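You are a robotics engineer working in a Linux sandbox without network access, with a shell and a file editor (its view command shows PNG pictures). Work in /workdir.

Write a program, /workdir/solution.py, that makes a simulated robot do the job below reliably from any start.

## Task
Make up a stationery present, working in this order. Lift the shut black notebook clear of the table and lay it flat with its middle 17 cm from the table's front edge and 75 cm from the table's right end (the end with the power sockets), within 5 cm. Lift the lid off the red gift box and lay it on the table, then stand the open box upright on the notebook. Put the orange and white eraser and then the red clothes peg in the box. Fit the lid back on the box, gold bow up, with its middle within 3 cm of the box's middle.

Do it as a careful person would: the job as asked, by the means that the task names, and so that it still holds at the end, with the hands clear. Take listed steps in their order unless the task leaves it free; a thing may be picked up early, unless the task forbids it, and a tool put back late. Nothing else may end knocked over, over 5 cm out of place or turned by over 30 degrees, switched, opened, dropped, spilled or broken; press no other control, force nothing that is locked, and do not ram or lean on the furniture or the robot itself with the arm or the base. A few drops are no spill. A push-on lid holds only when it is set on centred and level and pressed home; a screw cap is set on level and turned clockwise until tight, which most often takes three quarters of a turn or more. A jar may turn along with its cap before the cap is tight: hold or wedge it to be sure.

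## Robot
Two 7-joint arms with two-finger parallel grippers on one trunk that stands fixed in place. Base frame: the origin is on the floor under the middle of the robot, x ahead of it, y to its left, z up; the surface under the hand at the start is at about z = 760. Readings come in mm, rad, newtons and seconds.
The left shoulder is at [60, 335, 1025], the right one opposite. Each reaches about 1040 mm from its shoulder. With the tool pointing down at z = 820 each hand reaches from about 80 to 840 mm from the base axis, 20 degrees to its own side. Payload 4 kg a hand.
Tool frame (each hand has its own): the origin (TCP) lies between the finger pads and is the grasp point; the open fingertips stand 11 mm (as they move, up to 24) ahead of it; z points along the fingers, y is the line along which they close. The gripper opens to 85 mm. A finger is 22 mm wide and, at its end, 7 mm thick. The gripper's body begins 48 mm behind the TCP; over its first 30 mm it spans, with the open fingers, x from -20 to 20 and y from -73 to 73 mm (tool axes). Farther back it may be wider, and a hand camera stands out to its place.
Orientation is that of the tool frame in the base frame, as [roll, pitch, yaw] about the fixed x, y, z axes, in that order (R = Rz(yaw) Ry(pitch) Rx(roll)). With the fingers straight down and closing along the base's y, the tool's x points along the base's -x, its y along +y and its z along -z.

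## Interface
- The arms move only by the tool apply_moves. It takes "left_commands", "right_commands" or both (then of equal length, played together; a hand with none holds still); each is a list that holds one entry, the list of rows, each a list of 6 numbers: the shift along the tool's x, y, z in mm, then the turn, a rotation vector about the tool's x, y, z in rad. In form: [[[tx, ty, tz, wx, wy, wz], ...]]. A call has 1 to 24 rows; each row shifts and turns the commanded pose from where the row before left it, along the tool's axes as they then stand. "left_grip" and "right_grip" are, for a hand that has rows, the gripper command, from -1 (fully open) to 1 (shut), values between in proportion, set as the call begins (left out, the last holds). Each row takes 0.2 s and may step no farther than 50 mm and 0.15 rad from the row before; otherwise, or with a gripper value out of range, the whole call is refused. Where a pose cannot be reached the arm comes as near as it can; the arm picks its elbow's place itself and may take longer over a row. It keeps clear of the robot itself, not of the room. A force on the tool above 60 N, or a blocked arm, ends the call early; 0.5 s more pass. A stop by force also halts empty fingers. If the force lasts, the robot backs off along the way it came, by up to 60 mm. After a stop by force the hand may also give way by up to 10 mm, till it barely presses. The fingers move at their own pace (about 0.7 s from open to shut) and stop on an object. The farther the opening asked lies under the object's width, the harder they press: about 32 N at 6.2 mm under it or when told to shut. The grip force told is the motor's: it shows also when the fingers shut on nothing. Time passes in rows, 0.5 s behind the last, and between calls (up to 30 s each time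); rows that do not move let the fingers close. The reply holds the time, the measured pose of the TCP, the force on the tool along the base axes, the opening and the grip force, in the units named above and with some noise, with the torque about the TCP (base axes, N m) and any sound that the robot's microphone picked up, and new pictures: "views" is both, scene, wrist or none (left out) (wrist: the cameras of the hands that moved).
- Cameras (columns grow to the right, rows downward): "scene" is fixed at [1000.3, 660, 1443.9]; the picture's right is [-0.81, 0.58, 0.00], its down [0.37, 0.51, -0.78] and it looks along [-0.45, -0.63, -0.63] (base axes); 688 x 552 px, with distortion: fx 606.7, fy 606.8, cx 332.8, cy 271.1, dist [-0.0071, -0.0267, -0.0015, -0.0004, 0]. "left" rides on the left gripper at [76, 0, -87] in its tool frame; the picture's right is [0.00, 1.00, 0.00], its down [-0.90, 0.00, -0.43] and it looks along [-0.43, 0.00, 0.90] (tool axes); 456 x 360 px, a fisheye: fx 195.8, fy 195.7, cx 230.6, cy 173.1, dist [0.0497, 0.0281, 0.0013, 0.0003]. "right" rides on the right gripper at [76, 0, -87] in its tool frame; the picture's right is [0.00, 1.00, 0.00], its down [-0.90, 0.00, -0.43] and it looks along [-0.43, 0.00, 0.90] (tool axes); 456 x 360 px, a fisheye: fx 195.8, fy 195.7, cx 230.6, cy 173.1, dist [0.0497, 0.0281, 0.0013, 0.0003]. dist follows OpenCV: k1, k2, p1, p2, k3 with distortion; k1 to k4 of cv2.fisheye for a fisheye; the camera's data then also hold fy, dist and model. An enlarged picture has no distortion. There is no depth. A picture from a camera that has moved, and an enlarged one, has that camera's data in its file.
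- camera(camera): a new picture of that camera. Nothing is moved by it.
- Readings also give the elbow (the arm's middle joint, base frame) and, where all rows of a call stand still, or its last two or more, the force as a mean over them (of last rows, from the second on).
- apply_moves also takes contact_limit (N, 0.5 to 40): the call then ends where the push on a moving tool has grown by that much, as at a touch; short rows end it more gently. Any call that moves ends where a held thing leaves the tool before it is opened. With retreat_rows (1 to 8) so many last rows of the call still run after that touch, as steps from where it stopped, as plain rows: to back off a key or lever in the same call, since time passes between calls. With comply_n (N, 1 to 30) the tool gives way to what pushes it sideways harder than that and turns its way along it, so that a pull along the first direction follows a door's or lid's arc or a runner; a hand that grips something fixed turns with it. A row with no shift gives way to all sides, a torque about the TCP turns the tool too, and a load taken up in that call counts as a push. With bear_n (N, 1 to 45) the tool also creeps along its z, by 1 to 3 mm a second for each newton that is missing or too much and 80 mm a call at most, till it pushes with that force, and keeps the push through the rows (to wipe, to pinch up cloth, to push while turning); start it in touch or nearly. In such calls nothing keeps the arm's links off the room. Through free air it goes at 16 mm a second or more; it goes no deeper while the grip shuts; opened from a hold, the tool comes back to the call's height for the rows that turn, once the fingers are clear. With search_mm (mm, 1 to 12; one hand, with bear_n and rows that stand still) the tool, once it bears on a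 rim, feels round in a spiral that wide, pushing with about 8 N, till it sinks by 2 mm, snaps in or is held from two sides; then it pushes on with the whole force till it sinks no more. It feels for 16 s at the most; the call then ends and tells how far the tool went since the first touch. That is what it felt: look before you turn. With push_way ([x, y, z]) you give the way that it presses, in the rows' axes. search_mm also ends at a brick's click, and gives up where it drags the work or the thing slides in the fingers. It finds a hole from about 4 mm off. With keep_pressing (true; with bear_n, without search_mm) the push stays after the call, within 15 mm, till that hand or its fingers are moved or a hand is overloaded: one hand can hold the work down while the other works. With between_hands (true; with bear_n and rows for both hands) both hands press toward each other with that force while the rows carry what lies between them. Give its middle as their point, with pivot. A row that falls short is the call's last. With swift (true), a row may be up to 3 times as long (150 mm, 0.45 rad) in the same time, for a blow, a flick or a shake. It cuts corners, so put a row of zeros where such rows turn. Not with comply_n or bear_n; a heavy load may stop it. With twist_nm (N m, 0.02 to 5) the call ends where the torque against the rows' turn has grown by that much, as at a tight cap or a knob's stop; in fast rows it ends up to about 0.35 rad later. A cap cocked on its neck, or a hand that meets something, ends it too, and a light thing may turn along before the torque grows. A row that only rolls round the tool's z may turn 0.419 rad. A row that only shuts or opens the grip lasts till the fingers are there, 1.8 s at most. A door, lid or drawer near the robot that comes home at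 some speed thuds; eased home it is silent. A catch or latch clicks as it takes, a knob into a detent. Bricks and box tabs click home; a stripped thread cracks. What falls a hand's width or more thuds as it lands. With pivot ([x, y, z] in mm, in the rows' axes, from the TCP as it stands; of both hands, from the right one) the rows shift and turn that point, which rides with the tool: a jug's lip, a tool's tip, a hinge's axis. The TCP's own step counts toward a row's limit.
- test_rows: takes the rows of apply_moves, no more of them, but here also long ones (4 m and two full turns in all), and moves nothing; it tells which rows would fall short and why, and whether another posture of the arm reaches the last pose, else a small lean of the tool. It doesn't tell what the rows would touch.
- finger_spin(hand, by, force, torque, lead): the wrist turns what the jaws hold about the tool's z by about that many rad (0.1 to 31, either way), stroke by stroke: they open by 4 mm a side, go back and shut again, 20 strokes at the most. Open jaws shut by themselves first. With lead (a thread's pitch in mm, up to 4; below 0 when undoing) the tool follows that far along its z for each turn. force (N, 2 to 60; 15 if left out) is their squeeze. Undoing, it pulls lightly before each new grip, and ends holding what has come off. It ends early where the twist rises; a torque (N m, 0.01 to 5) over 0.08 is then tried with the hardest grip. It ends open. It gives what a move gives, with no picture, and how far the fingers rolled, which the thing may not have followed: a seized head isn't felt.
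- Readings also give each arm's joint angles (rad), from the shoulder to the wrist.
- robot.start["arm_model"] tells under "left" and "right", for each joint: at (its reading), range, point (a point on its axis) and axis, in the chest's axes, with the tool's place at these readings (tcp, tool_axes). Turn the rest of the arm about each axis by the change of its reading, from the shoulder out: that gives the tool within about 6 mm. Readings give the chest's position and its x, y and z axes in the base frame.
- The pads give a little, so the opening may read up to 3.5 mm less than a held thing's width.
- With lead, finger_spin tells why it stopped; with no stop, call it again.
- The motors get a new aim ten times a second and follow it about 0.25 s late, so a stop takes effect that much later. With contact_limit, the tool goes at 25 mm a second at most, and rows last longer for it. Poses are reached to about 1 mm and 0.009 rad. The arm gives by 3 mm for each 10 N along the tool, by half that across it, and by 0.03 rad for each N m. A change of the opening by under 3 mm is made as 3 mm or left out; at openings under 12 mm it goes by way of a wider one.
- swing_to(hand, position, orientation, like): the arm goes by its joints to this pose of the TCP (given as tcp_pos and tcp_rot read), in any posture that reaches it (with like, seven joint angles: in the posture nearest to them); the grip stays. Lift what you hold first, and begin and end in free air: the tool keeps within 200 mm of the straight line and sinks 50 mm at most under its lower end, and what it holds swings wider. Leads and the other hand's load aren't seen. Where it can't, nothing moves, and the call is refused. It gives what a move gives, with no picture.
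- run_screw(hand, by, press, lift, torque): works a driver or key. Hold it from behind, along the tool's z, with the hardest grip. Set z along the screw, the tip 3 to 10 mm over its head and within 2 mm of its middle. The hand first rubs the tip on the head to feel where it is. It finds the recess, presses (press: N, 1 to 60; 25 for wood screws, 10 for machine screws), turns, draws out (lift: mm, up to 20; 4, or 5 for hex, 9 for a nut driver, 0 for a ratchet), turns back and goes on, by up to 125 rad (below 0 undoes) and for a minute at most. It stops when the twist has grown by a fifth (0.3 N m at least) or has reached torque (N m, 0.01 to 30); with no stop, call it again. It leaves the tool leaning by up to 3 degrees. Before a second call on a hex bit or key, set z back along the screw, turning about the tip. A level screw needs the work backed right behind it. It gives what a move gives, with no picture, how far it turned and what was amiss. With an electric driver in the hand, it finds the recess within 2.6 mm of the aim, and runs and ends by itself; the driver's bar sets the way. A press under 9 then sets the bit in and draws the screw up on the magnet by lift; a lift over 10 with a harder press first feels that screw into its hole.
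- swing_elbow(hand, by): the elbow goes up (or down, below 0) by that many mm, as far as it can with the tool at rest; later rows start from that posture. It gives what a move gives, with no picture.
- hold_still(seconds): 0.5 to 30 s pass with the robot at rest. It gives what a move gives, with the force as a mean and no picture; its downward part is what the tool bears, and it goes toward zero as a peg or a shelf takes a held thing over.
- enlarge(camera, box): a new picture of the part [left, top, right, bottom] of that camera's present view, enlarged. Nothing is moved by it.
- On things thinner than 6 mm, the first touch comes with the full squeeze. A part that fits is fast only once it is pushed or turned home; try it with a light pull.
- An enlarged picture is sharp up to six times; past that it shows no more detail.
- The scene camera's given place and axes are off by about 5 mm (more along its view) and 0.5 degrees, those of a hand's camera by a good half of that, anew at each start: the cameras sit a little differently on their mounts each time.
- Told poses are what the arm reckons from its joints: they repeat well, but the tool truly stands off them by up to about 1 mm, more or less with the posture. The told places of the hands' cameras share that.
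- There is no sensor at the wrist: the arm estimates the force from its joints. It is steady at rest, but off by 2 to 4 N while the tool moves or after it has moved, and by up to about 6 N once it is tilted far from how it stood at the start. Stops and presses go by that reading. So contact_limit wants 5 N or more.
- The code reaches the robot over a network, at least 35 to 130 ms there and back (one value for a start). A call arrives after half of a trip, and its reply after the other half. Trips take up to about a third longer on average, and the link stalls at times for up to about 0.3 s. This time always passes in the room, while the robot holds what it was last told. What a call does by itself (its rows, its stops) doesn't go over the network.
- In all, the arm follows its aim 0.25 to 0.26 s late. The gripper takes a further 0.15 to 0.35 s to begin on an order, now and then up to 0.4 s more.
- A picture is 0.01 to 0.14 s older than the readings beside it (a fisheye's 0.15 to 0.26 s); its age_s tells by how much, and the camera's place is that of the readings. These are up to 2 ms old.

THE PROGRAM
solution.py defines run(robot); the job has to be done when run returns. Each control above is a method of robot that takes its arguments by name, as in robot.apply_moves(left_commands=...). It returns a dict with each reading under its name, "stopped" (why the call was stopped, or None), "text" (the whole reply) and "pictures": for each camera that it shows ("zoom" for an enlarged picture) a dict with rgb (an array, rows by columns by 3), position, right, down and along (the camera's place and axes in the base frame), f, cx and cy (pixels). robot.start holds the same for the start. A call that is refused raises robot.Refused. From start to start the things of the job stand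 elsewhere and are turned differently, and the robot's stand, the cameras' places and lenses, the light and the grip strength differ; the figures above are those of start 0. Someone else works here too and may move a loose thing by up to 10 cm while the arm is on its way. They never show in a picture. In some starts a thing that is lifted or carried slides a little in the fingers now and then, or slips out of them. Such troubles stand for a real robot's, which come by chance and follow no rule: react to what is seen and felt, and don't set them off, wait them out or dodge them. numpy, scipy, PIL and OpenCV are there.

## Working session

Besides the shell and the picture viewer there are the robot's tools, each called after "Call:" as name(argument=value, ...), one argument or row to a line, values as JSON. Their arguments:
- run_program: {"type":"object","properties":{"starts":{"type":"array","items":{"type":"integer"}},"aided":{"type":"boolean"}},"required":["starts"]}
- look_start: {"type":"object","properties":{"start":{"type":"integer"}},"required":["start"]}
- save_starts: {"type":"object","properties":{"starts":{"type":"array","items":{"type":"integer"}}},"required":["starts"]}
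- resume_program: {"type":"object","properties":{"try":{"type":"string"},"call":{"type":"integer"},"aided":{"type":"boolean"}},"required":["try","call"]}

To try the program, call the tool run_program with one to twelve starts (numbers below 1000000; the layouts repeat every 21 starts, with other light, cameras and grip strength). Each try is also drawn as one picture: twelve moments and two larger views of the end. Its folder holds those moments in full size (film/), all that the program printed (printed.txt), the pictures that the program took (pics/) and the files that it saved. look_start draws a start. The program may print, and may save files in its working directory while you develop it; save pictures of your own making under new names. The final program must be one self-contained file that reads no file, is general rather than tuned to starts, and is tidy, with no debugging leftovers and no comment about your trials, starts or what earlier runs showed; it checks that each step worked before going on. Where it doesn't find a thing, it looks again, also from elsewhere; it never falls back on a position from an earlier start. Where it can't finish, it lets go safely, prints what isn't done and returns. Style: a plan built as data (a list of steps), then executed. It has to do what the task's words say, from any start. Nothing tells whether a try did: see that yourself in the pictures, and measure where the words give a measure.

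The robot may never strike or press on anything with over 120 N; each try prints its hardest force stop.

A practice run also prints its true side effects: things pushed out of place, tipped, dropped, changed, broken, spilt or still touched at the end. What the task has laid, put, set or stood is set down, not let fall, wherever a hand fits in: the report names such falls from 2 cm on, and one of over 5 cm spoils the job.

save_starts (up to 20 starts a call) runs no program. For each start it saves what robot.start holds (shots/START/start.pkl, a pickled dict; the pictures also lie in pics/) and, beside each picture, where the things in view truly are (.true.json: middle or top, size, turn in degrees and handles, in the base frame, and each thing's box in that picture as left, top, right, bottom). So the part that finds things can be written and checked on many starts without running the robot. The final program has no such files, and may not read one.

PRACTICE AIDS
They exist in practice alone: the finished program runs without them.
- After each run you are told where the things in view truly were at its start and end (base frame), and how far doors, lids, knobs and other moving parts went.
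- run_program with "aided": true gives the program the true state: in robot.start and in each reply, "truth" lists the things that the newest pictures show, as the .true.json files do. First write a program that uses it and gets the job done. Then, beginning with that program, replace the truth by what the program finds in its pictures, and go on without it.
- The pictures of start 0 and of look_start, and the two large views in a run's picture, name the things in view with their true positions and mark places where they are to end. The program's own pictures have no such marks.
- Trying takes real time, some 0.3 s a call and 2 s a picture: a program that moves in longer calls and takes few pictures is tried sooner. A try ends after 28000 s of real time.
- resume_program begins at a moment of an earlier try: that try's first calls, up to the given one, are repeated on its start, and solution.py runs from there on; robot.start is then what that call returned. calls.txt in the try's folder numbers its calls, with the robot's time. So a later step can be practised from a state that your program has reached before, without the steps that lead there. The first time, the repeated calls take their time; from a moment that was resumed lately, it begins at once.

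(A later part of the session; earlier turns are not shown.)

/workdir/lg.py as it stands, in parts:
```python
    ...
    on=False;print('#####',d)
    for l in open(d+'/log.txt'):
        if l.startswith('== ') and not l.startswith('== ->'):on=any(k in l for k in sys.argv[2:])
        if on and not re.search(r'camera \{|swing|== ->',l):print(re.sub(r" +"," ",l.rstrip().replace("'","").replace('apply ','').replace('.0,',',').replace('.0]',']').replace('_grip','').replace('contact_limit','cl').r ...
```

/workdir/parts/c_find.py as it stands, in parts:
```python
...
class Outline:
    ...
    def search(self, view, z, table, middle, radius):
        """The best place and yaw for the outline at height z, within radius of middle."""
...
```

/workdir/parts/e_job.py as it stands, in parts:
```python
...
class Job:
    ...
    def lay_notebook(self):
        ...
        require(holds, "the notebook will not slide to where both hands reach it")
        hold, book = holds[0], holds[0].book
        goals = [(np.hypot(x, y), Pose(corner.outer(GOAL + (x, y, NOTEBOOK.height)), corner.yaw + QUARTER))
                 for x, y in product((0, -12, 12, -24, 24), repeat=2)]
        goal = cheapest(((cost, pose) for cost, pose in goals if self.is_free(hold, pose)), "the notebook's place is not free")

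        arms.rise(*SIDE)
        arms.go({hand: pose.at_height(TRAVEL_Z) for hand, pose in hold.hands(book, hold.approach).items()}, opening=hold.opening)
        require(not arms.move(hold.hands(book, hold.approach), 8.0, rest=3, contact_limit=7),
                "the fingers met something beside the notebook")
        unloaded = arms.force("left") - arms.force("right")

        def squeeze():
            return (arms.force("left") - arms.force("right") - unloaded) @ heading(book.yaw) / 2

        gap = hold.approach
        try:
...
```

Call:
run_program(
  starts=[2,9,10,11,12,13,14,15,16,17,18,19],
  aided=true,
)

```text
start 2: the program ran to its end; ended at 311 s after 151 calls; force stops 0; side effects: none; picture: runs/015_start2/film.png
truly, at the start (base frame, mm): notebook middle [525.0, -372.0, 766.0], turned 114.0 degrees; front strip top [540.0, -50.0, 760.0], turned -90.0 degrees; box lid middle [680.0, 100.0, 822.0], turned -90.0 degrees; craft table middle [845.0, -50.0, 380.0], turned -90.0 degrees; gift box middle [680.0, 100.0, 791.0], turned -90.0 degrees; eraser middle [758.0, -190.0, 766.0], turned 65.0 degrees; clothes peg middle [447.0, 336.0, 764.0], turned -156.0 degrees; red clothes peg leg middle [446.0, 328.0, 764.0], turned to -0.0 degrees (shut 0.0, open 15.0)
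truly, at the end (base frame, mm): notebook middle [589.0, -127.0, 766.0], turned 90.0 degrees; front strip top [540.0, -50.0, 760.0], turned -90.0 degrees; box lid middle [596.0, -129.0, 835.0], turned -90.0 degrees; craft table middle [845.0, -50.0, 380.0], turned -90.0 degrees; gift box middle [596.0, -129.0, 804.0], turned -90.0 degrees
truly, parts that move: red clothes peg leg turns from 0 (shut) to 15 (open) degrees: -0 at the start, -0 to -0 on the way, -0 at the end; glue gun switch turns from -12 (shut) to 12 (open) degrees: 12 at the start, 12 to 12 on the way, 12 at the end; glue gun trigger turns from 0 (shut) to 20 (open) degrees: -0 at the start, -0 to -0 on the way, -0 at the end; glue gun stand turns from 55 (shut) to 0 (open) degrees: -0 at the start, -0 to -0 on the way, -0 at the end
The present is made up.
calls 151

start 9: the program ran to its end; ended at 309 s after 156 calls; force stops 0; side effects: none; picture: runs/015_start9/film.png
truly, at the start (base frame, mm): notebook middle [472.0, -198.0, 766.0], turned 76.0 degrees; front strip top [490.0, -100.0, 760.0], turned -90.0 degrees; box lid middle [630.0, 50.0, 822.0], turned -90.0 degrees; craft table middle [795.0, -100.0, 380.0], turned -90.0 degrees; gift box middle [630.0, 50.0, 791.0], turned -90.0 degrees; eraser middle [638.0, -300.0, 766.0], turned 122.0 degrees; clothes peg middle [515.0, 316.0, 764.0], turned -99.0 degrees; red clothes peg leg middle [521.0, 312.0, 764.0], turned to -0.0 degrees (shut 0.0, open 15.0)
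truly, at the end (base frame, mm): notebook middle [539.0, -166.0, 766.0], turned 90.0 degrees; front strip top [490.0, -100.0, 760.0], turned -90.0 degrees; box lid middle [546.0, -165.0, 835.0], turned -86.0 degrees; craft table middle [795.0, -100.0, 380.0], turned -90.0 degrees; gift box middle [547.0, -166.0, 804.0], turned -86.0 degrees
truly, parts that move: red clothes peg leg turns from 0 (shut) to 15 (open) degrees: -0 at the start, -0 to -0 on the way, -0 at the end; glue gun switch turns from -12 (shut) to 12 (open) degrees: 12 at the start, 12 to 12 on the way, 12 at the end; glue gun trigger turns from 0 (shut) to 20 (open) degrees: -0 at the start, -0 to -0 on the way, -0 at the end; glue gun stand turns from 55 (shut) to 0 (open) degrees: -0 at the start, -0 to -0 on the way, -0 at the end
fit the lid on the box: stopped in row 12 (left hand): the held thing left the tool; the commanded pose is now the measured one
The present is made up.
calls 156

start 10: the program ran to its end; ended at 345 s after 173 calls; force stops 0; side effects: none; picture: runs/015_start10/film.png
truly, at the start (base frame, mm): notebook middle [520.0, -219.0, 766.0], turned 141.0 degrees; front strip top [540.0, -50.0, 760.0], turned -90.0 degrees; box lid middle [680.0, 100.0, 822.0], turned -90.0 degrees; craft table middle [845.0, -50.0, 380.0], turned -90.0 degrees; gift box middle [680.0, 100.0, 791.0], turned -90.0 degrees; eraser middle [732.0, -180.0, 766.0], turned 108.0 degrees; clothes peg middle [467.0, 387.0, 764.0], turned 0.0 degrees; red clothes peg leg middle [471.0, 393.0, 764.0], turned to -0.0 degrees (shut 0.0, open 15.0); glue gun switch middle [806.0, -301.0, 782.0], turned to 12.0 degrees (shut -12.0, open 12.0); hot glue stick middle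 [847.0, -307.0, 834.0], turned 11.0 degrees; glitter bauble middle [849.0, -213.0, 775.0], turned 41.0 degrees; glue gun middle [858.0, -305.0, 800.0], turned 11.0 degrees; glue gun trigger middle [864.0, -304.0, 788.0], turned to -0.0 degrees (shut 0.0, open 20.0)
truly, at the end (base frame, mm): notebook middle [590.0, -116.0, 766.0], turned 180.0 degrees; front strip top [540.0, -50.0, 760.0], turned -90.0 degrees; box lid middle [593.0, -122.0, 835.0], turned -90.0 degrees; craft table middle [845.0, -50.0, 380.0], turned -90.0 degrees; gift box middle [592.0, -122.0, 804.0], turned -90.0 degrees
truly, parts that move: red clothes peg leg turns from 0 (shut) to 15 (open) degrees: -0 at the start, -0 to -0 on the way, -0 at the end; glue gun switch turns from -12 (shut) to 12 (open) degrees: 12 at the start, 12 to 12 on the way, 12 at the end; glue gun trigger turns from 0 (shut) to 20 (open) degrees: -0 at the start, -0 to -0 on the way, -0 at the end; glue gun stand turns from 55 (shut) to 0 (open) degrees: -0 at the start, -0 to -0 on the way, -0 at the end
lift the notebook and lay it at its place: the fingers met something beside the notebook
stand the box on the notebook: stopped in row 5 (left hand): the held thing left the tool; the commanded pose is now the measured one
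The present is made up.
calls 173

start 11: the program ran to its end; ended at 316 s after 159 calls; force stops 0; side effects: none; picture: runs/015_start11/film.png
truly, at the start (base frame, mm): notebook middle [547.0, -560.0, 766.0], turned -163.0 degrees; front strip top [490.0, -100.0, 760.0], turned -90.0 degrees; box lid middle [630.0, 50.0, 822.0], turned -90.0 degrees; craft table middle [795.0, -100.0, 380.0], turned -90.0 degrees; gift box middle [630.0, 50.0, 791.0], turned -90.0 degrees; eraser middle [688.0, -173.0, 766.0], turned 74.0 degrees; clothes peg middle [511.0, 179.0, 764.0], turned 164.0 degrees; red clothes peg leg middle [505.0, 174.0, 764.0], turned to -0.0 degrees (shut 0.0, open 15.0); hot glue stick middle [797.0, -357.0, 834.0], turned 11.0 degrees; glue gun switch middle [756.0, -351.0, 782.0], turned to 12.0 degrees (shut -12.0, open 12.0); glitter bauble middle [799.0, -263.0, 775.0], turned 41.0 degrees; glue gun middle [808.0, -355.0, 800.0], turned 11.0 degrees
truly, at the end (base frame, mm): notebook middle [541.0, -163.0, 766.0], turned 180.0 degrees; front strip top [490.0, -100.0, 760.0], turned -90.0 degrees; box lid middle [545.0, -167.0, 835.0], turned -90.0 degrees; craft table middle [795.0, -100.0, 380.0], turned -90.0 degrees; gift box middle [544.0, -167.0, 804.0], turned -90.0 degrees
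truly, parts that move: red clothes peg leg turns from 0 (shut) to 15 (open) degrees: -0 at the start, -0 to -0 on the way, -0 at the end; glue gun switch turns from -12 (shut) to 12 (open) degrees: 12 at the start, 12 to 12 on the way, 12 at the end; glue gun trigger turns from 0 (shut) to 20 (open) degrees: -0 at the start, -0 to -0 on the way, -0 at the end; glue gun stand turns from 55 (shut) to 0 (open) degrees: -0 at the start, -0 to -0 on the way, -0 at the end
put the eraser in the box: stopped in row 8 (right hand): the held thing left the tool; the commanded pose is now the measured one
put the peg in the box: the fingers met something on their way to the clothes peg
The present is made up.
calls 159

start 12: the program ran to its end; ended at 290 s after 143 calls; force stops 0; side effects: none; picture: runs/015_start12/film.png
truly, at the start (base frame, mm): notebook middle [551.0, -215.0, 766.0], turned 176.0 degrees; front strip top [490.0, 0.0, 760.0], turned -90.0 degrees; box lid middle [630.0, 150.0, 822.0], turned -90.0 degrees; craft table middle [795.0, 0.0, 380.0], turned -90.0 degrees; gift box middle [630.0, 150.0, 791.0], turned -90.0 degrees; eraser middle [735.0, -115.0, 766.0], turned 102.0 degrees; clothes peg middle [589.0, 484.0, 764.0], turned -127.0 degrees
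truly, at the end (base frame, mm): notebook middle [540.0, -71.0, 766.0], turned 180.0 degrees; front strip top [490.0, 0.0, 760.0], turned -90.0 degrees; box lid middle [543.0, -73.0, 835.0], turned -91.0 degrees; craft table middle [795.0, 0.0, 380.0], turned -90.0 degrees; gift box middle [543.0, -73.0, 804.0], turned -91.0 degrees; glue gun cord middle [746.0, -487.0, 766.0]
truly, parts that move: red clothes peg leg turns from 0 (shut) to 15 (open) degrees: -0 at the start, -0 to -0 on the way, -0 at the end; glue gun trigger turns from 0 (shut) to 20 (open) degrees: -0 at the start, -0 to -0 on the way, -0 at the end; glue gun switch turns from -12 (shut) to 12 (open) degrees: 12 at the start, 12 to 12 on the way, 12 at the end; glue gun stand turns from 55 (shut) to 0 (open) degrees: -0 at the start, -0 to -0 on the way, -0 at the end
The present is made up.
calls 143

start 13: the program ran to its end; ended at 332 s after 172 calls; force stops 0; side effects: none; picture: runs/015_start13/film.png
truly, at the start (base frame, mm): notebook middle [466.0, -199.0, 766.0], turned -136.0 degrees; front strip top [490.0, -50.0, 760.0], turned -90.0 degrees; box lid middle [630.0, 100.0, 822.0], turned -90.0 degrees; craft table middle [795.0, -50.0, 380.0], turned -90.0 degrees; gift box middle [630.0, 100.0, 791.0], turned -90.0 degrees; eraser middle [705.0, -158.0, 766.0], turned 75.0 degrees; clothes peg middle [439.0, 168.0, 764.0], turned -46.0 degrees; red clothes peg leg middle [446.0, 170.0, 764.0], turned to -0.0 degrees (shut 0.0, open 15.0)
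truly, at the end (base frame, mm): notebook middle [543.0, -119.0, 766.0], turned 180.0 degrees; box lid middle [549.0, -122.0, 835.0], turned -90.0 degrees; craft table middle [795.0, -50.0, 380.0], turned -90.0 degrees; gift box middle [548.0, -122.0, 804.0], turned -90.0 degrees; wrapped sweet middle [671.0, 601.0, 772.0], turned -99.0 degrees; wrapped sweet middle [671.0, 679.0, 772.0], turned -84.0 degrees; wrapped sweet middle [707.0, 601.0, 772.0], turned -90.0 degrees; glue gun cord middle [746.0, -537.0, 766.0]
truly, parts that move: red clothes peg leg turns from 0 (shut) to 15 (open) degrees: -0 at the start, -0 to -0 on the way, -0 at the end; glue gun trigger turns from 0 (shut) to 20 (open) degrees: -0 at the start, -0 to -0 on the way, -0 at the end; glue gun switch turns from -12 (shut) to 12 (open) degrees: 12 at the start, 12 to 12 on the way, 12 at the end; glue gun stand turns from 55 (shut) to 0 (open) degrees: -0 at the start, -0 to -0 on the way, -0 at the end
stand the box on the notebook: something is in the way of setting it down
put the eraser in the box: the fingers did not close on the eraser
put the eraser in the box: something is in the way of setting it down
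The present is made up.
calls 172

start 14: the program ran to its end; ended at 303 s after 145 calls; force stops 0; side effects: none; picture: runs/015_start14/film.png
truly, at the start (base frame, mm): notebook middle [483.0, -391.0, 766.0], turned 28.0 degrees; front strip top [490.0, -50.0, 760.0], turned -90.0 degrees; box lid middle [630.0, 100.0, 822.0], turned -90.0 degrees; craft table middle [795.0, -50.0, 380.0], turned -90.0 degrees; gift box middle [630.0, 100.0, 791.0], turned -90.0 degrees; eraser middle [718.0, -199.0, 766.0], turned -113.0 degrees; clothes peg middle [516.0, 235.0, 764.0], turned 99.0 degrees; red clothes peg leg middle [509.0, 238.0, 764.0], turned to -0.0 degrees (shut 0.0, open 15.0)
truly, at the end (base frame, mm): notebook middle [532.0, -115.0, 766.0], turned 0.0 degrees; box lid middle [541.0, -120.0, 835.0], turned -91.0 degrees; craft table middle [795.0, -50.0, 380.0], turned -90.0 degrees; gift box middle [540.0, -120.0, 804.0], turned -90.0 degrees; wrapped sweet middle [671.0, 601.0, 772.0], turned -99.0 degrees; wrapped sweet middle [671.0, 679.0, 772.0], turned -84.0 degrees; wrapped sweet middle [707.0, 601.0, 772.0], turned -90.0 degrees
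truly, parts that move: red clothes peg leg turns from 0 (shut) to 15 (open) degrees: -0 at the start, -0 to -0 on the way, -0 at the end; glue gun trigger turns from 0 (shut) to 20 (open) degrees: -0 at the start, -0 to -0 on the way, -0 at the end; glue gun switch turns from -12 (shut) to 12 (open) degrees: 12 at the start, 12 to 12 on the way, 12 at the end; glue gun stand turns from 55 (shut) to 0 (open) degrees: -0 at the start, -0 to -0 on the way, -0 at the end
The present is made up.
calls 145

start 15: the program ran to its end; ended at 321 s after 154 calls; force stops 0; side effects: none; picture: runs/015_start15/film.png
truly, at the start (base frame, mm): notebook middle [554.0, -542.0, 766.0], turned -77.0 degrees; front strip top [540.0, -50.0, 760.0], turned -90.0 degrees; box lid middle [680.0, 100.0, 822.0], turned -90.0 degrees; craft table middle [845.0, -50.0, 380.0], turned -90.0 degrees; gift box middle [680.0, 100.0, 791.0], turned -90.0 degrees; eraser middle [674.0, -283.0, 766.0], turned -65.0 degrees; clothes peg middle [512.0, 165.0, 764.0], turned 117.0 degrees; red clothes peg leg middle [504.0, 166.0, 764.0], turned to -0.0 degrees (shut 0.0, open 15.0)
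truly, at the end (base frame, mm): notebook middle [584.0, -119.0, 766.0], turned -90.0 degrees; front strip top [540.0, -50.0, 760.0], turned -90.0 degrees; box lid middle [591.0, -126.0, 835.0], turned -90.0 degrees; craft table middle [845.0, -50.0, 380.0], turned -90.0 degrees; gift box middle [590.0, -126.0, 804.0], turned -90.0 degrees
truly, parts that move: red clothes peg leg turns from 0 (shut) to 15 (open) degrees: -0 at the start, -0 to -0 on the way, -0 at the end; glue gun switch turns from -12 (shut) to 12 (open) degrees: 12 at the start, 12 to 12 on the way, 12 at the end; glue gun trigger turns from 0 (shut) to 20 (open) degrees: -0 at the start, -0 to -0 on the way, -0 at the end; glue gun stand turns from 55 (shut) to 0 (open) degrees: -0 at the start, -0 to -0 on the way, -0 at the end
The present is made up.
calls 154

start 16: the program ran to its end; ended at 340 s after 175 calls; force stops 0; side effects: none; picture: runs/015_start16/film.png
truly, at the start (base frame, mm): notebook middle [562.0, -287.0, 766.0], turned 111.0 degrees; front strip top [540.0, -100.0, 760.0], turned -90.0 degrees; box lid middle [680.0, 50.0, 822.0], turned -90.0 degrees; craft table middle [845.0, -100.0, 380.0], turned -90.0 degrees; gift box middle [680.0, 50.0, 791.0], turned -90.0 degrees; eraser middle [699.0, -338.0, 766.0], turned 146.0 degrees; clothes peg middle [539.0, 117.0, 764.0], turned 42.0 degrees; red clothes peg leg middle [538.0, 124.0, 764.0], turned to -0.0 degrees (shut 0.0, open 15.0); glue gun switch middle [806.0, -351.0, 782.0], turned to 12.0 degrees (shut -12.0, open 12.0)
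truly, at the end (base frame, mm): notebook middle [587.0, -173.0, 766.0], turned 90.0 degrees; front strip top [540.0, -100.0, 760.0], turned -90.0 degrees; box lid middle [599.0, -177.0, 835.0], turned -90.0 degrees; craft table middle [845.0, -100.0, 380.0], turned -90.0 degrees; gift box middle [599.0, -178.0, 804.0], turned -91.0 degrees
truly, parts that move: red clothes peg leg turns from 0 (shut) to 15 (open) degrees: -0 at the start, -0 to -0 on the way, -0 at the end; glue gun switch turns from -12 (shut) to 12 (open) degrees: 12 at the start, 12 to 12 on the way, 12 at the end; glue gun feed collar slides from 0 (shut) to 4 (open) mm: -0 at the start, -0 to -0 on the way, -0 at the end; glue gun trigger turns from 0 (shut) to 20 (open) degrees: -0 at the start, -0 to -0 on the way, -0 at the end; glue gun stand turns from 55 (shut) to 0 (open) degrees: -0 at the start, -0 to -0 on the way, -0 at the end
fit the lid on the box: the lid caught on the rim
fit the lid on the box: stopped in row 14 (left hand): the held thing left the tool; the commanded pose is now the measured one
The present is made up.
calls 175

start 17: the program ran to its end; ended at 291 s after 145 calls; force stops 0; side effects: none; picture: runs/015_start17/film.png
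truly, at the start (base frame, mm): notebook middle [515.0, -50.0, 766.0], turned -95.0 degrees; front strip top [540.0, 0.0, 760.0], turned -90.0 degrees; box lid middle [680.0, 150.0, 822.0], turned -90.0 degrees; craft table middle [845.0, 0.0, 380.0], turned -90.0 degrees; gift box middle [680.0, 150.0, 791.0], turned -90.0 degrees; eraser middle [696.0, -227.0, 766.0], turned 146.0 degrees; clothes peg middle [582.0, 465.0, 764.0], turned 12.0 degrees
truly, at the end (base frame, mm): notebook middle [587.0, -74.0, 766.0], turned -90.0 degrees; front strip top [540.0, 0.0, 760.0], turned -90.0 degrees; box lid middle [593.0, -82.0, 835.0], turned -91.0 degrees; craft table middle [845.0, 0.0, 380.0], turned -90.0 degrees; gift box middle [592.0, -83.0, 804.0], turned -91.0 degrees
truly, parts that move: red clothes peg leg turns from 0 (shut) to 15 (open) degrees: -0 at the start, -0 to -0 on the way, -0 at the end; glue gun switch turns from -12 (shut) to 12 (open) degrees: 12 at the start, 12 to 12 on the way, 12 at the end; glue gun trigger turns from 0 (shut) to 20 (open) degrees: -0 at the start, -0 to -0 on the way, -0 at the end; glue gun stand turns from 55 (shut) to 0 (open) degrees: -0 at the start, -0 to -0 on the way, -0 at the end
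The present is made up.
calls 145

start 18: the program ran to its end; ended at 317 s after 149 calls; force stops 0; side effects: none; picture: runs/015_start18/film.png
truly, at the start (base frame, mm): notebook middle [443.0, -480.0, 766.0], turned 51.0 degrees; front strip top [490.0, -50.0, 760.0], turned -90.0 degrees; box lid middle [630.0, 100.0, 822.0], turned -90.0 degrees; craft table middle [795.0, -50.0, 380.0], turned -90.0 degrees; gift box middle [630.0, 100.0, 791.0], turned -90.0 degrees; eraser middle [696.0, -152.0, 766.0], turned -72.0 degrees; clothes peg middle [456.0, 443.0, 764.0], turned 21.0 degrees; glue gun switch middle [756.0, -301.0, 782.0], turned to 12.0 degrees (shut -12.0, open 12.0); hot glue stick middle [797.0, -307.0, 834.0], turned 11.0 degrees; glitter bauble middle [799.0, -213.0, 775.0], turned 41.0 degrees; glue gun middle [808.0, -305.0, 800.0], turned 11.0 degrees; glue gun trigger middle [814.0, -304.0, 788.0], turned to -0.0 degrees (shut 0.0, open 20.0); wooden star middle [822.0, -194.0, 765.0], turned -170.0 degrees
truly, at the end (base frame, mm): notebook middle [537.0, -125.0, 766.0], turned 0.0 degrees; front strip top [490.0, -50.0, 760.0], turned -90.0 degrees; box lid middle [545.0, -131.0, 835.0], turned -90.0 degrees; craft table middle [795.0, -50.0, 380.0], turned -90.0 degrees; gift box middle [545.0, -131.0, 804.0], turned -90.0 degrees; glue gun cord middle [746.0, -537.0, 766.0]
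truly, parts that move: glue gun switch turns from -12 (shut) to 12 (open) degrees: 12 at the start, 12 to 12 on the way, 12 at the end; glue gun trigger turns from 0 (shut) to 20 (open) degrees: -0 at the start, -0 to -0 on the way, -0 at the end; red clothes peg leg turns from 0 (shut) to 15 (open) degrees: -0 at the start, -0 to -0 on the way, -0 at the end; glue gun stand turns from 55 (shut) to 0 (open) degrees: -0 at the start, -0 to -0 on the way, -0 at the end
The present is made up.
calls 149

start 19: the program ran to its end; ended at 306 s after 151 calls; force stops 0; side effects: none; picture: runs/015_start19/film.png
truly, at the start (base frame, mm): notebook middle [485.0, -516.0, 766.0], turned 76.0 degrees; front strip top [490.0, -100.0, 760.0], turned -90.0 degrees; box lid middle [630.0, 50.0, 822.0], turned -90.0 degrees; craft table middle [795.0, -100.0, 380.0], turned -90.0 degrees; gift box middle [630.0, 50.0, 791.0], turned -90.0 degrees; eraser middle [704.0, -228.0, 766.0], turned 172.0 degrees; clothes peg middle [516.0, 50.0, 764.0], turned -134.0 degrees; red clothes peg leg middle [518.0, 43.0, 764.0], turned to -0.0 degrees (shut 0.0, open 15.0); glue gun switch middle [756.0, -351.0, 782.0], turned to 12.0 degrees (shut -12.0, open 12.0); hot glue stick middle [797.0, -357.0, 834.0], turned 11.0 degrees
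truly, at the end (base frame, mm): notebook middle [539.0, -170.0, 766.0], turned 90.0 degrees; box lid middle [546.0, -172.0, 835.0], turned -90.0 degrees; craft table middle [795.0, -100.0, 380.0], turned -90.0 degrees; gift box middle [545.0, -172.0, 804.0], turned -90.0 degrees
truly, parts that move: red clothes peg leg turns from 0 (shut) to 15 (open) degrees: -0 at the start, -0 to -0 on the way, -0 at the end; glue gun switch turns from -12 (shut) to 12 (open) degrees: 12 at the start, 12 to 12 on the way, 12 at the end; glue gun feed collar slides from 0 (shut) to 4 (open) mm: -0 at the start, -0 to -0 on the way, -0 at the end; glue gun trigger turns from 0 (shut) to 20 (open) degrees: -0 at the start, -0 to -0 on the way, -0 at the end; glue gun stand turns from 55 (shut) to 0 (open) degrees: -0 at the start, -0 to -0 on the way, -0 at the end
The present is made up.
calls 151
```

```bash
cd /workdir && cat > tr.py <<'EOF'
import sys,glob,re
# tr.py prefix before after : the log round each recovery
b,a=int(sys.argv[2]),int(sys.argv[3])
for d in sorted(glob.glob('runs/'+sys.argv[1])):
    L=[re.sub(r" +"," ",l.rstrip().replace("'","").replace('apply ','').replace('.0,',',').replace('.0]',']').replace('_grip','').replace('contact_limit','cl').replace('{} ','').replace('stopped in ',''))[:130] for l in open(d+'/log.txt') if not re.search(r'camera \{|swing|== ->',l)]
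    keep=set()
    for i,l in enumerate(L):
        if l.startswith('!!'):keep|=set(range(max(0,i-b),min(len(L),i+a+1)))
    if keep:print('#####',d)
    last=None
    for i in sorted(keep):
        if last is not None and i!=last+1:print(' ...')
        print(L[i]);last=i
EOF
python3 tr.py '015_start1[36]' 7 9; python3 tr.py '015_start1[01]' 5 7;  python3 tr.py '015_start9' 5 7
```

```text
##### runs/015_start13
 74 t154 {left: 1.0} l [571 101 820] F[1 1 0] w2.8
 75 t156 l [571 101 855] F[ 0 1 -2] w2.8
 TRUE gift box [630, 100, 826] -90.0 0 [795, 857]
 76 t159 l [ 480 -118 855] F[1 2 1] w2.8
 TRUE gift box [539, -109, 804] -90.0 0 [773, 835]
 77 t160 l [ 481 -118 855] F[0 3 3] w2.8
 78 t161 {cl: 6.0} l [ 481 -119 855] F[0 2 1] w2.8 row 2 (left hand): the force on the tool changed by as much
!! recover <run_path>.Trouble: something is in the way of setting it down
 79 t163 l [ 481 -119 906] F[ 1 1 -1] w2.8
 TRUE gift box [540, -110, 855] -90.0 0 [823, 886]
 80 t165 l [571 100 906] F[ 0 2 -1] w2.8
 TRUE gift box [630, 108, 854] -90.0 0 [823, 886]
 81 t169 {cl: 6.0} l [572 100 842] F[0 1 3] w2.8 row 13 (left hand): the force on the tool changed by as muc
 TRUE gift box [631, 109, 791] -90.0 0 [760, 822]
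 82 t171 {left: 0.6} l [572 100 842] F[0 1 1] w16.8
 83 t172 l [572 100 890] F[ 2 0 -2] w16.8
 84 t174 {left: -0.41} l [631 161 924] F[0 0 1] w60.5
 ...
 99 t202 {right: -0.41} r [ 703 -231 889] F[ 1 -1 -1] w60.5
 see eraser 1.00 [ 703.2 -168.6 771. ] yaw 74.7 lean [0. 0.]
 101 t204 {right: 0.01} r [ 707 -155 889] F[ 0 -1 1] w42.3
 see eraser 1.00 [ 702.5 -168.9 771. ] yaw 74.9 lean [0. 0.]
 103 t208 {cl: 6.0} r [ 707 -154 784] F[0 1 0] w42.0
 TRUE eraser [642, -215, 766] 76.0 0 [760, 772]
 104 t211 {right: 1.0} r [ 707 -154 784] F[0 0 0] w0.0
!! recover <run_path>.Trouble: the fingers did not close on the eraser
 105 t213 {right: 0.81} r [ 707 -154 784] F[0 0 0] w8.0
 106 t215 r [ 707 -155 889] F[ 1 0 -1] w8.0
 107 t216 {right: -0.41} r [ 704 -230 889] F[ 1 -1 0] w59.5
 see eraser 1.00 [ 640.4 -224.9 771. ] yaw 73.8 lean [0. 0.]
 109 t218 {right: -0.41} r [ 641 -286 890] F[2 0 0] w59.5
 see eraser 1.00 [ 640.1 -224.8 771. ] yaw 75.1 lean [0. 0.]
 111 t219 {right: 0.01} r [ 643 -212 889] F[ 1 0 -1] w41.6
 see eraser 1.00 [ 639.8 -225.3 771. ] yaw 74.8 lean [0. 0.]
 113 t224 {cl: 6.0} r [ 644 -213 786] F[ 2 -2 -1] w41.6
 ...
 116 t231 r [ 543 -182 922] F[ 2 -2 -1] w22.0
 TRUE eraser [543, -186, 901] 90.0 4 [893, 909]
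 see gift box 1.00 [ 541.8 -119.2 835.8] yaw 0.0 lean [ 0.1 -0.1]
 118 t233 r [ 529 -107 900] F[ 1 -2 -2] w22.0
 TRUE eraser [524, -108, 878] 46.0 9 [869, 888]
 119 t235 {cl: 6.0} r [ 529 -107 868] F[ 1 0 -1] w0.0 row 6 (right hand): the held thing left the tool; the comma
 TRUE eraser [518, -105, 783] 45.0 0 [777, 789]
!! recover <run_path>.Trouble: something is in the way of setting it down
 120 t237 {right: 0.67} r [ 529 -107 868] F[ 1 0 -1] w14.0
 121 t238 r [ 529 -107 913] F[ 1 -2 -1] w14.0
 122 t242 {right: -0.41} r [ 340 -480 950] F[ 2 -2 -3] w59.8
 124 t248 {left: -0.41} l [543 -58 936] F[1 1 0] w59.8
 125 t249 {left: -0.41} l [542 -58 939] F[ 2 0 -1] w59.8
 see gift box 1.00 [ 542.5 -119.1 834.8] yaw 0.3 lean [0. 0.2]
 128 t250 {left: -0.41} l [542 -58 938] F[ 2 0 -1] w59.8
 see gift box 1.00 [ 542.5 -119.1 834.8] yaw 90.3 lean [0.1 0.1]
== put the peg in the box
##### runs/015_start16
 134 t265 {cl: 7} l [ 585 -163 893] F[ 0 1 -1] w17.9
 TRUE box lid [588, -170, 865] -91.0 10 [823, 906]
 TRUE gift box [591, -174, 804] -91.0 0 [773, 835]
 TRUE eraser [570, -156, 783] 46.0 0 [777, 789]
 TRUE clothes peg [596, -187, 781] 44.0 0 [777, 786]
 135 t268 {cl: 7} l [ 590 -169 887] F[0 3 0] w17.9 row 11 (left hand): the force on the tool changed by as muc
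 TRUE box lid [591, -173, 858] -91.0 4 [827, 889]
!! recover <run_path>.Trouble: the lid caught on the rim
 136 t269 l [ 590 -168 903] F[-1 0 -3] w17.9
 TRUE box lid [591, -172, 874] -91.0 3 [844, 904]
 137 t273 l [638 265 907] F[-2 1 0] w16.8
 TRUE box lid [638, 265, 876] -84.0 1 [848, 904]
 138 t278 {cl: 6.0} l [639 266 817] F[-1 1 3] w16.3
 TRUE box lid [638, 266, 786] -83.0 0 [760, 812]
 139 t280 {left: 0.29} l [638 266 814] F[-1 1 1] w30.4
 140 t281 l [639 266 891] F[0 0 0] w30.4
 141 t282 l [639 264 890] F[0 2 3] w30.4
 ...
 see lid 0.90 [638. 267.1 787.1] yaw 96.9 lean [-1.5 2. ]
 146 t290 {cl: 6.0} l [637 270 817] F[0 2 1] w45.3
 147 t292 {left: 1.0} l [637 270 817] F[0 2 2] w17.9
 148 t294 l [637 270 914] F[-1 2 0] w17.9
 TRUE box lid [637, 267, 882] -84.0 0 [856, 909]
 149 t298 l [585 -18 914] F[1 3 0] w0.0 row 14 (left hand): the held thing left the tool; the comma heard: thud
 TRUE box lid [587, -27, 786] -86.0 0 [760, 812]
!! recover <run_path>.Trouble: row 14 (left hand): the held thing left the tool; the commanded pose is now the measured one
 150 t300 {left: 0.67} l [585 -18 914] F[1 3 0] w14.0
 151 t301 l [586 -19 959] F[-1 3 -1] w14.0
 152 t303 {left: -0.41} l [586 40 891] F[0 1 0] w60.5
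 see lid 0.80 [587.1 -26.7 788.7] yaw 94.3 lean [-1.3 0.7]
 154 t304 {left: -0.06} l [587 -23 890] F[ 0 4 -1] w45.5
 see lid 0.91 [586.9 -27.2 787.8] yaw 94.3 lean [-1.3 2.6]
 156 t308 {cl: 6.0} l [587 -24 816] F[0 2 0] w45.5
 157 t310 {left: 1.0} l [587 -24 816] F[0 2 0] w17.9
 158 t313 l [587 -24 914] F[0 1 0] w17.9
##### runs/015_start10
 36 t67 {right: -0.41} r [ 518 -279 890] F[1 4 2] w60.0
 see notebook 0.91 [ 517.8 -217.2 772.8] yaw 50.8 lean [-0. -0.2]
 38 t72 {left: -0.41, right: -0.41} l [ 454 -166 890] F[0 1 0] w60.3 r [ 582 -270 890] F[0 3 2] w60.3
 39 t77 {cl: 7} l [ 454 -165 789] F[ 0 -1 -1] w60.3 r [ 582 -269 794] F[0 1 1] w60.3 row 14 (right hand): the force on the tool ch
 TRUE notebook [540, -275, 766] 142.0 0 [760, 773]
!! recover <run_path>.Trouble: the fingers met something beside the notebook
 40 t79 l [ 455 -165 890] F[-2 0 -1] w60.3
 41 t81 r [ 582 -269 890] F[0 3 1] w60.3
 42 t84 {left: -0.41} l [337 480 948] F[0 1 0] w60.3
 44 t90 {right: -0.41} r [ 518 -278 890] F[1 3 2] w60.3
 see notebook 0.89 [ 537.1 -273.4 776.2] yaw 51.9 lean [-2.5 -2.8]
 46 t91 {right: -0.41} r [ 537 -334 889] F[1 2 1] w60.3
 see notebook 0.86 [ 537.4 -273.4 773. ] yaw 51.6 lean [-0.4 -0.7]
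 ...
 TRUE gift box [678, 100, 791] -90.0 0 [760, 822]
 94 t196 l [619 100 854] F[-1 1 0] w2.9
 TRUE gift box [678, 100, 825] -90.0 0 [794, 857]
 95 t197 l [588 28 855] F[0 1 0] w0.0 row 5 (left hand): the held thing left the tool; the comman
 TRUE gift box [656, 68, 791] -86.0 0 [760, 822]
!! recover <run_path>.Trouble: row 5 (left hand): the held thing left the tool; the commanded pose is now the measured one
 96 t199 {left: 0.67} l [588 28 854] F[-1 1 0] w13.9
 97 t201 l [588 28 900] F[-1 0 -2] w13.9
 98 t203 {left: -0.41} l [647 89 925] F[ 0 1 -1] w60.0
 see gift box 0.99 [656. 69. 821.4] yaw 3.8 lean [-0.2 0.4]
 100 t204 {left: -0.41} l [656 130 924] F[ 0 -2 -1] w60.0
 see gift box 1.00 [655.8 69.1 821.9] yaw 3.8 lean [0.1 0.2]
 102 t206 {left: 0.29} l [596 66 890] F[ 1 -1 0] w29.9
##### runs/015_start11
 100 t212 r [ 538 -224 923] F[ 1 0 -1] w22.0
 TRUE eraser [538, -230, 904] 90.0 0 [898, 909]
 see gift box 1.00 [ 538.3 -161.8 837.6] yaw 90.0 lean [-0. -0.4]
 102 t215 r [ 525 -149 900] F[ 2 -2 2] w0.0 row 8 (right hand): the held thing left the tool; the comma heard: thud
 TRUE eraser [519, -167, 783] 55.0 0 [777, 789]
!! recover <run_path>.Trouble: row 8 (right hand): the held thing left the tool; the commanded pose is now the measured one
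 103 t217 {right: 0.67} r [ 525 -149 901] F[ 2 -1 2] w13.9
 104 t218 r [ 525 -150 946] F[2 0 0] w13.9
 105 t221 {right: -0.41} r [ 341 -480 950] F[2 0 0] w60.3
 107 t227 {left: -0.41} l [ 539 -100 936] F[0 0 0] w60.0
 108 t228 {left: -0.41} l [ 538 -102 938] F[0 0 1] w60.0
 see gift box 1.00 [ 538.5 -162.1 835.1] yaw 89.9 lean [ 0. -0.2]
 111 t230 {left: -0.41} l [ 538 -102 939] F[0 0 1] w60.0
 ...
 114 t233 {left: -0.41} l [515 234 891] F[ 1 -2 0] w60.0
 see clothes peg 1.00 [510.8 177.3 767. ] yaw 163.9 lean [0. 0.]
 116 t236 {left: 0.2} l [507 177 891] F[ 2 0 -2] w33.9
 see clothes peg 1.00 [510.6 177.5 767. ] yaw 163.7 lean [0. 0.]
 118 t238 {cl: 6.0} l [507 178 858] F[0 0 2] w33.9 row 7 (left hand): the force on the tool changed by as much
!! recover <run_path>.Trouble: the fingers met something on their way to the clothes peg
 119 t240 l [507 177 891] F[ 2 -1 -2] w33.9
 120 t243 {left: -0.41} l [511 238 890] F[ 1 -2 1] w60.0
 see clothes peg 1.00 [510.6 177.2 767. ] yaw 163.9 lean [0. 0.]
 122 t246 {left: 0.2} l [508 178 891] F[1 1 0] w33.9
 see clothes peg 1.00 [510.2 178.1 767. ] yaw 163.8 lean [0. 0.]
 124 t251 {cl: 6.0} l [507 178 786] F[ 2 -1 1] w33.9
 125 t253 {left: 1.0} l [507 178 786] F[ 2 -1 1] w12.5
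##### runs/015_start9
 126 t258 {left: 1.0} l [640 254 816] F[ 2 -3 1] w18.1
 127 t260 l [640 254 914] F[ 1 -2 -2] w18.1
 TRUE box lid [641, 251, 884] -91.0 0 [858, 910]
 128 t263 l [547 9 914] F[ 0 -2 -2] w0.0 row 12 (left hand): the held thing left the tool; the comma
 TRUE box lid [560, 51, 786] -88.0 0 [760, 812]
!! recover <run_path>.Trouble: row 12 (left hand): the held thing left the tool; the commanded pose is now the measured one
 129 t265 {left: 0.67} l [546 9 914] F[ 0 -1 -1] w14.1
 130 t267 l [546 9 958] F[ 1 -2 -1] w14.1
 131 t268 {left: -0.41} l [547 66 891] F[ 2 -2 1] w60.5
 see lid 0.93 [558.7 49.8 789.3] yaw 91.6 lean [-0.7 0.8]
 133 t270 {left: -0.41} l [559 110 892] F[ 1 -2 0] w60.5
 see lid 0.95 [559. 51.1 788.9] yaw 91.7 lean [-0.1 0.7]
 135 t272 {left: -0.06} l [559 54 890] F[-1 -1 0] w45.6
```

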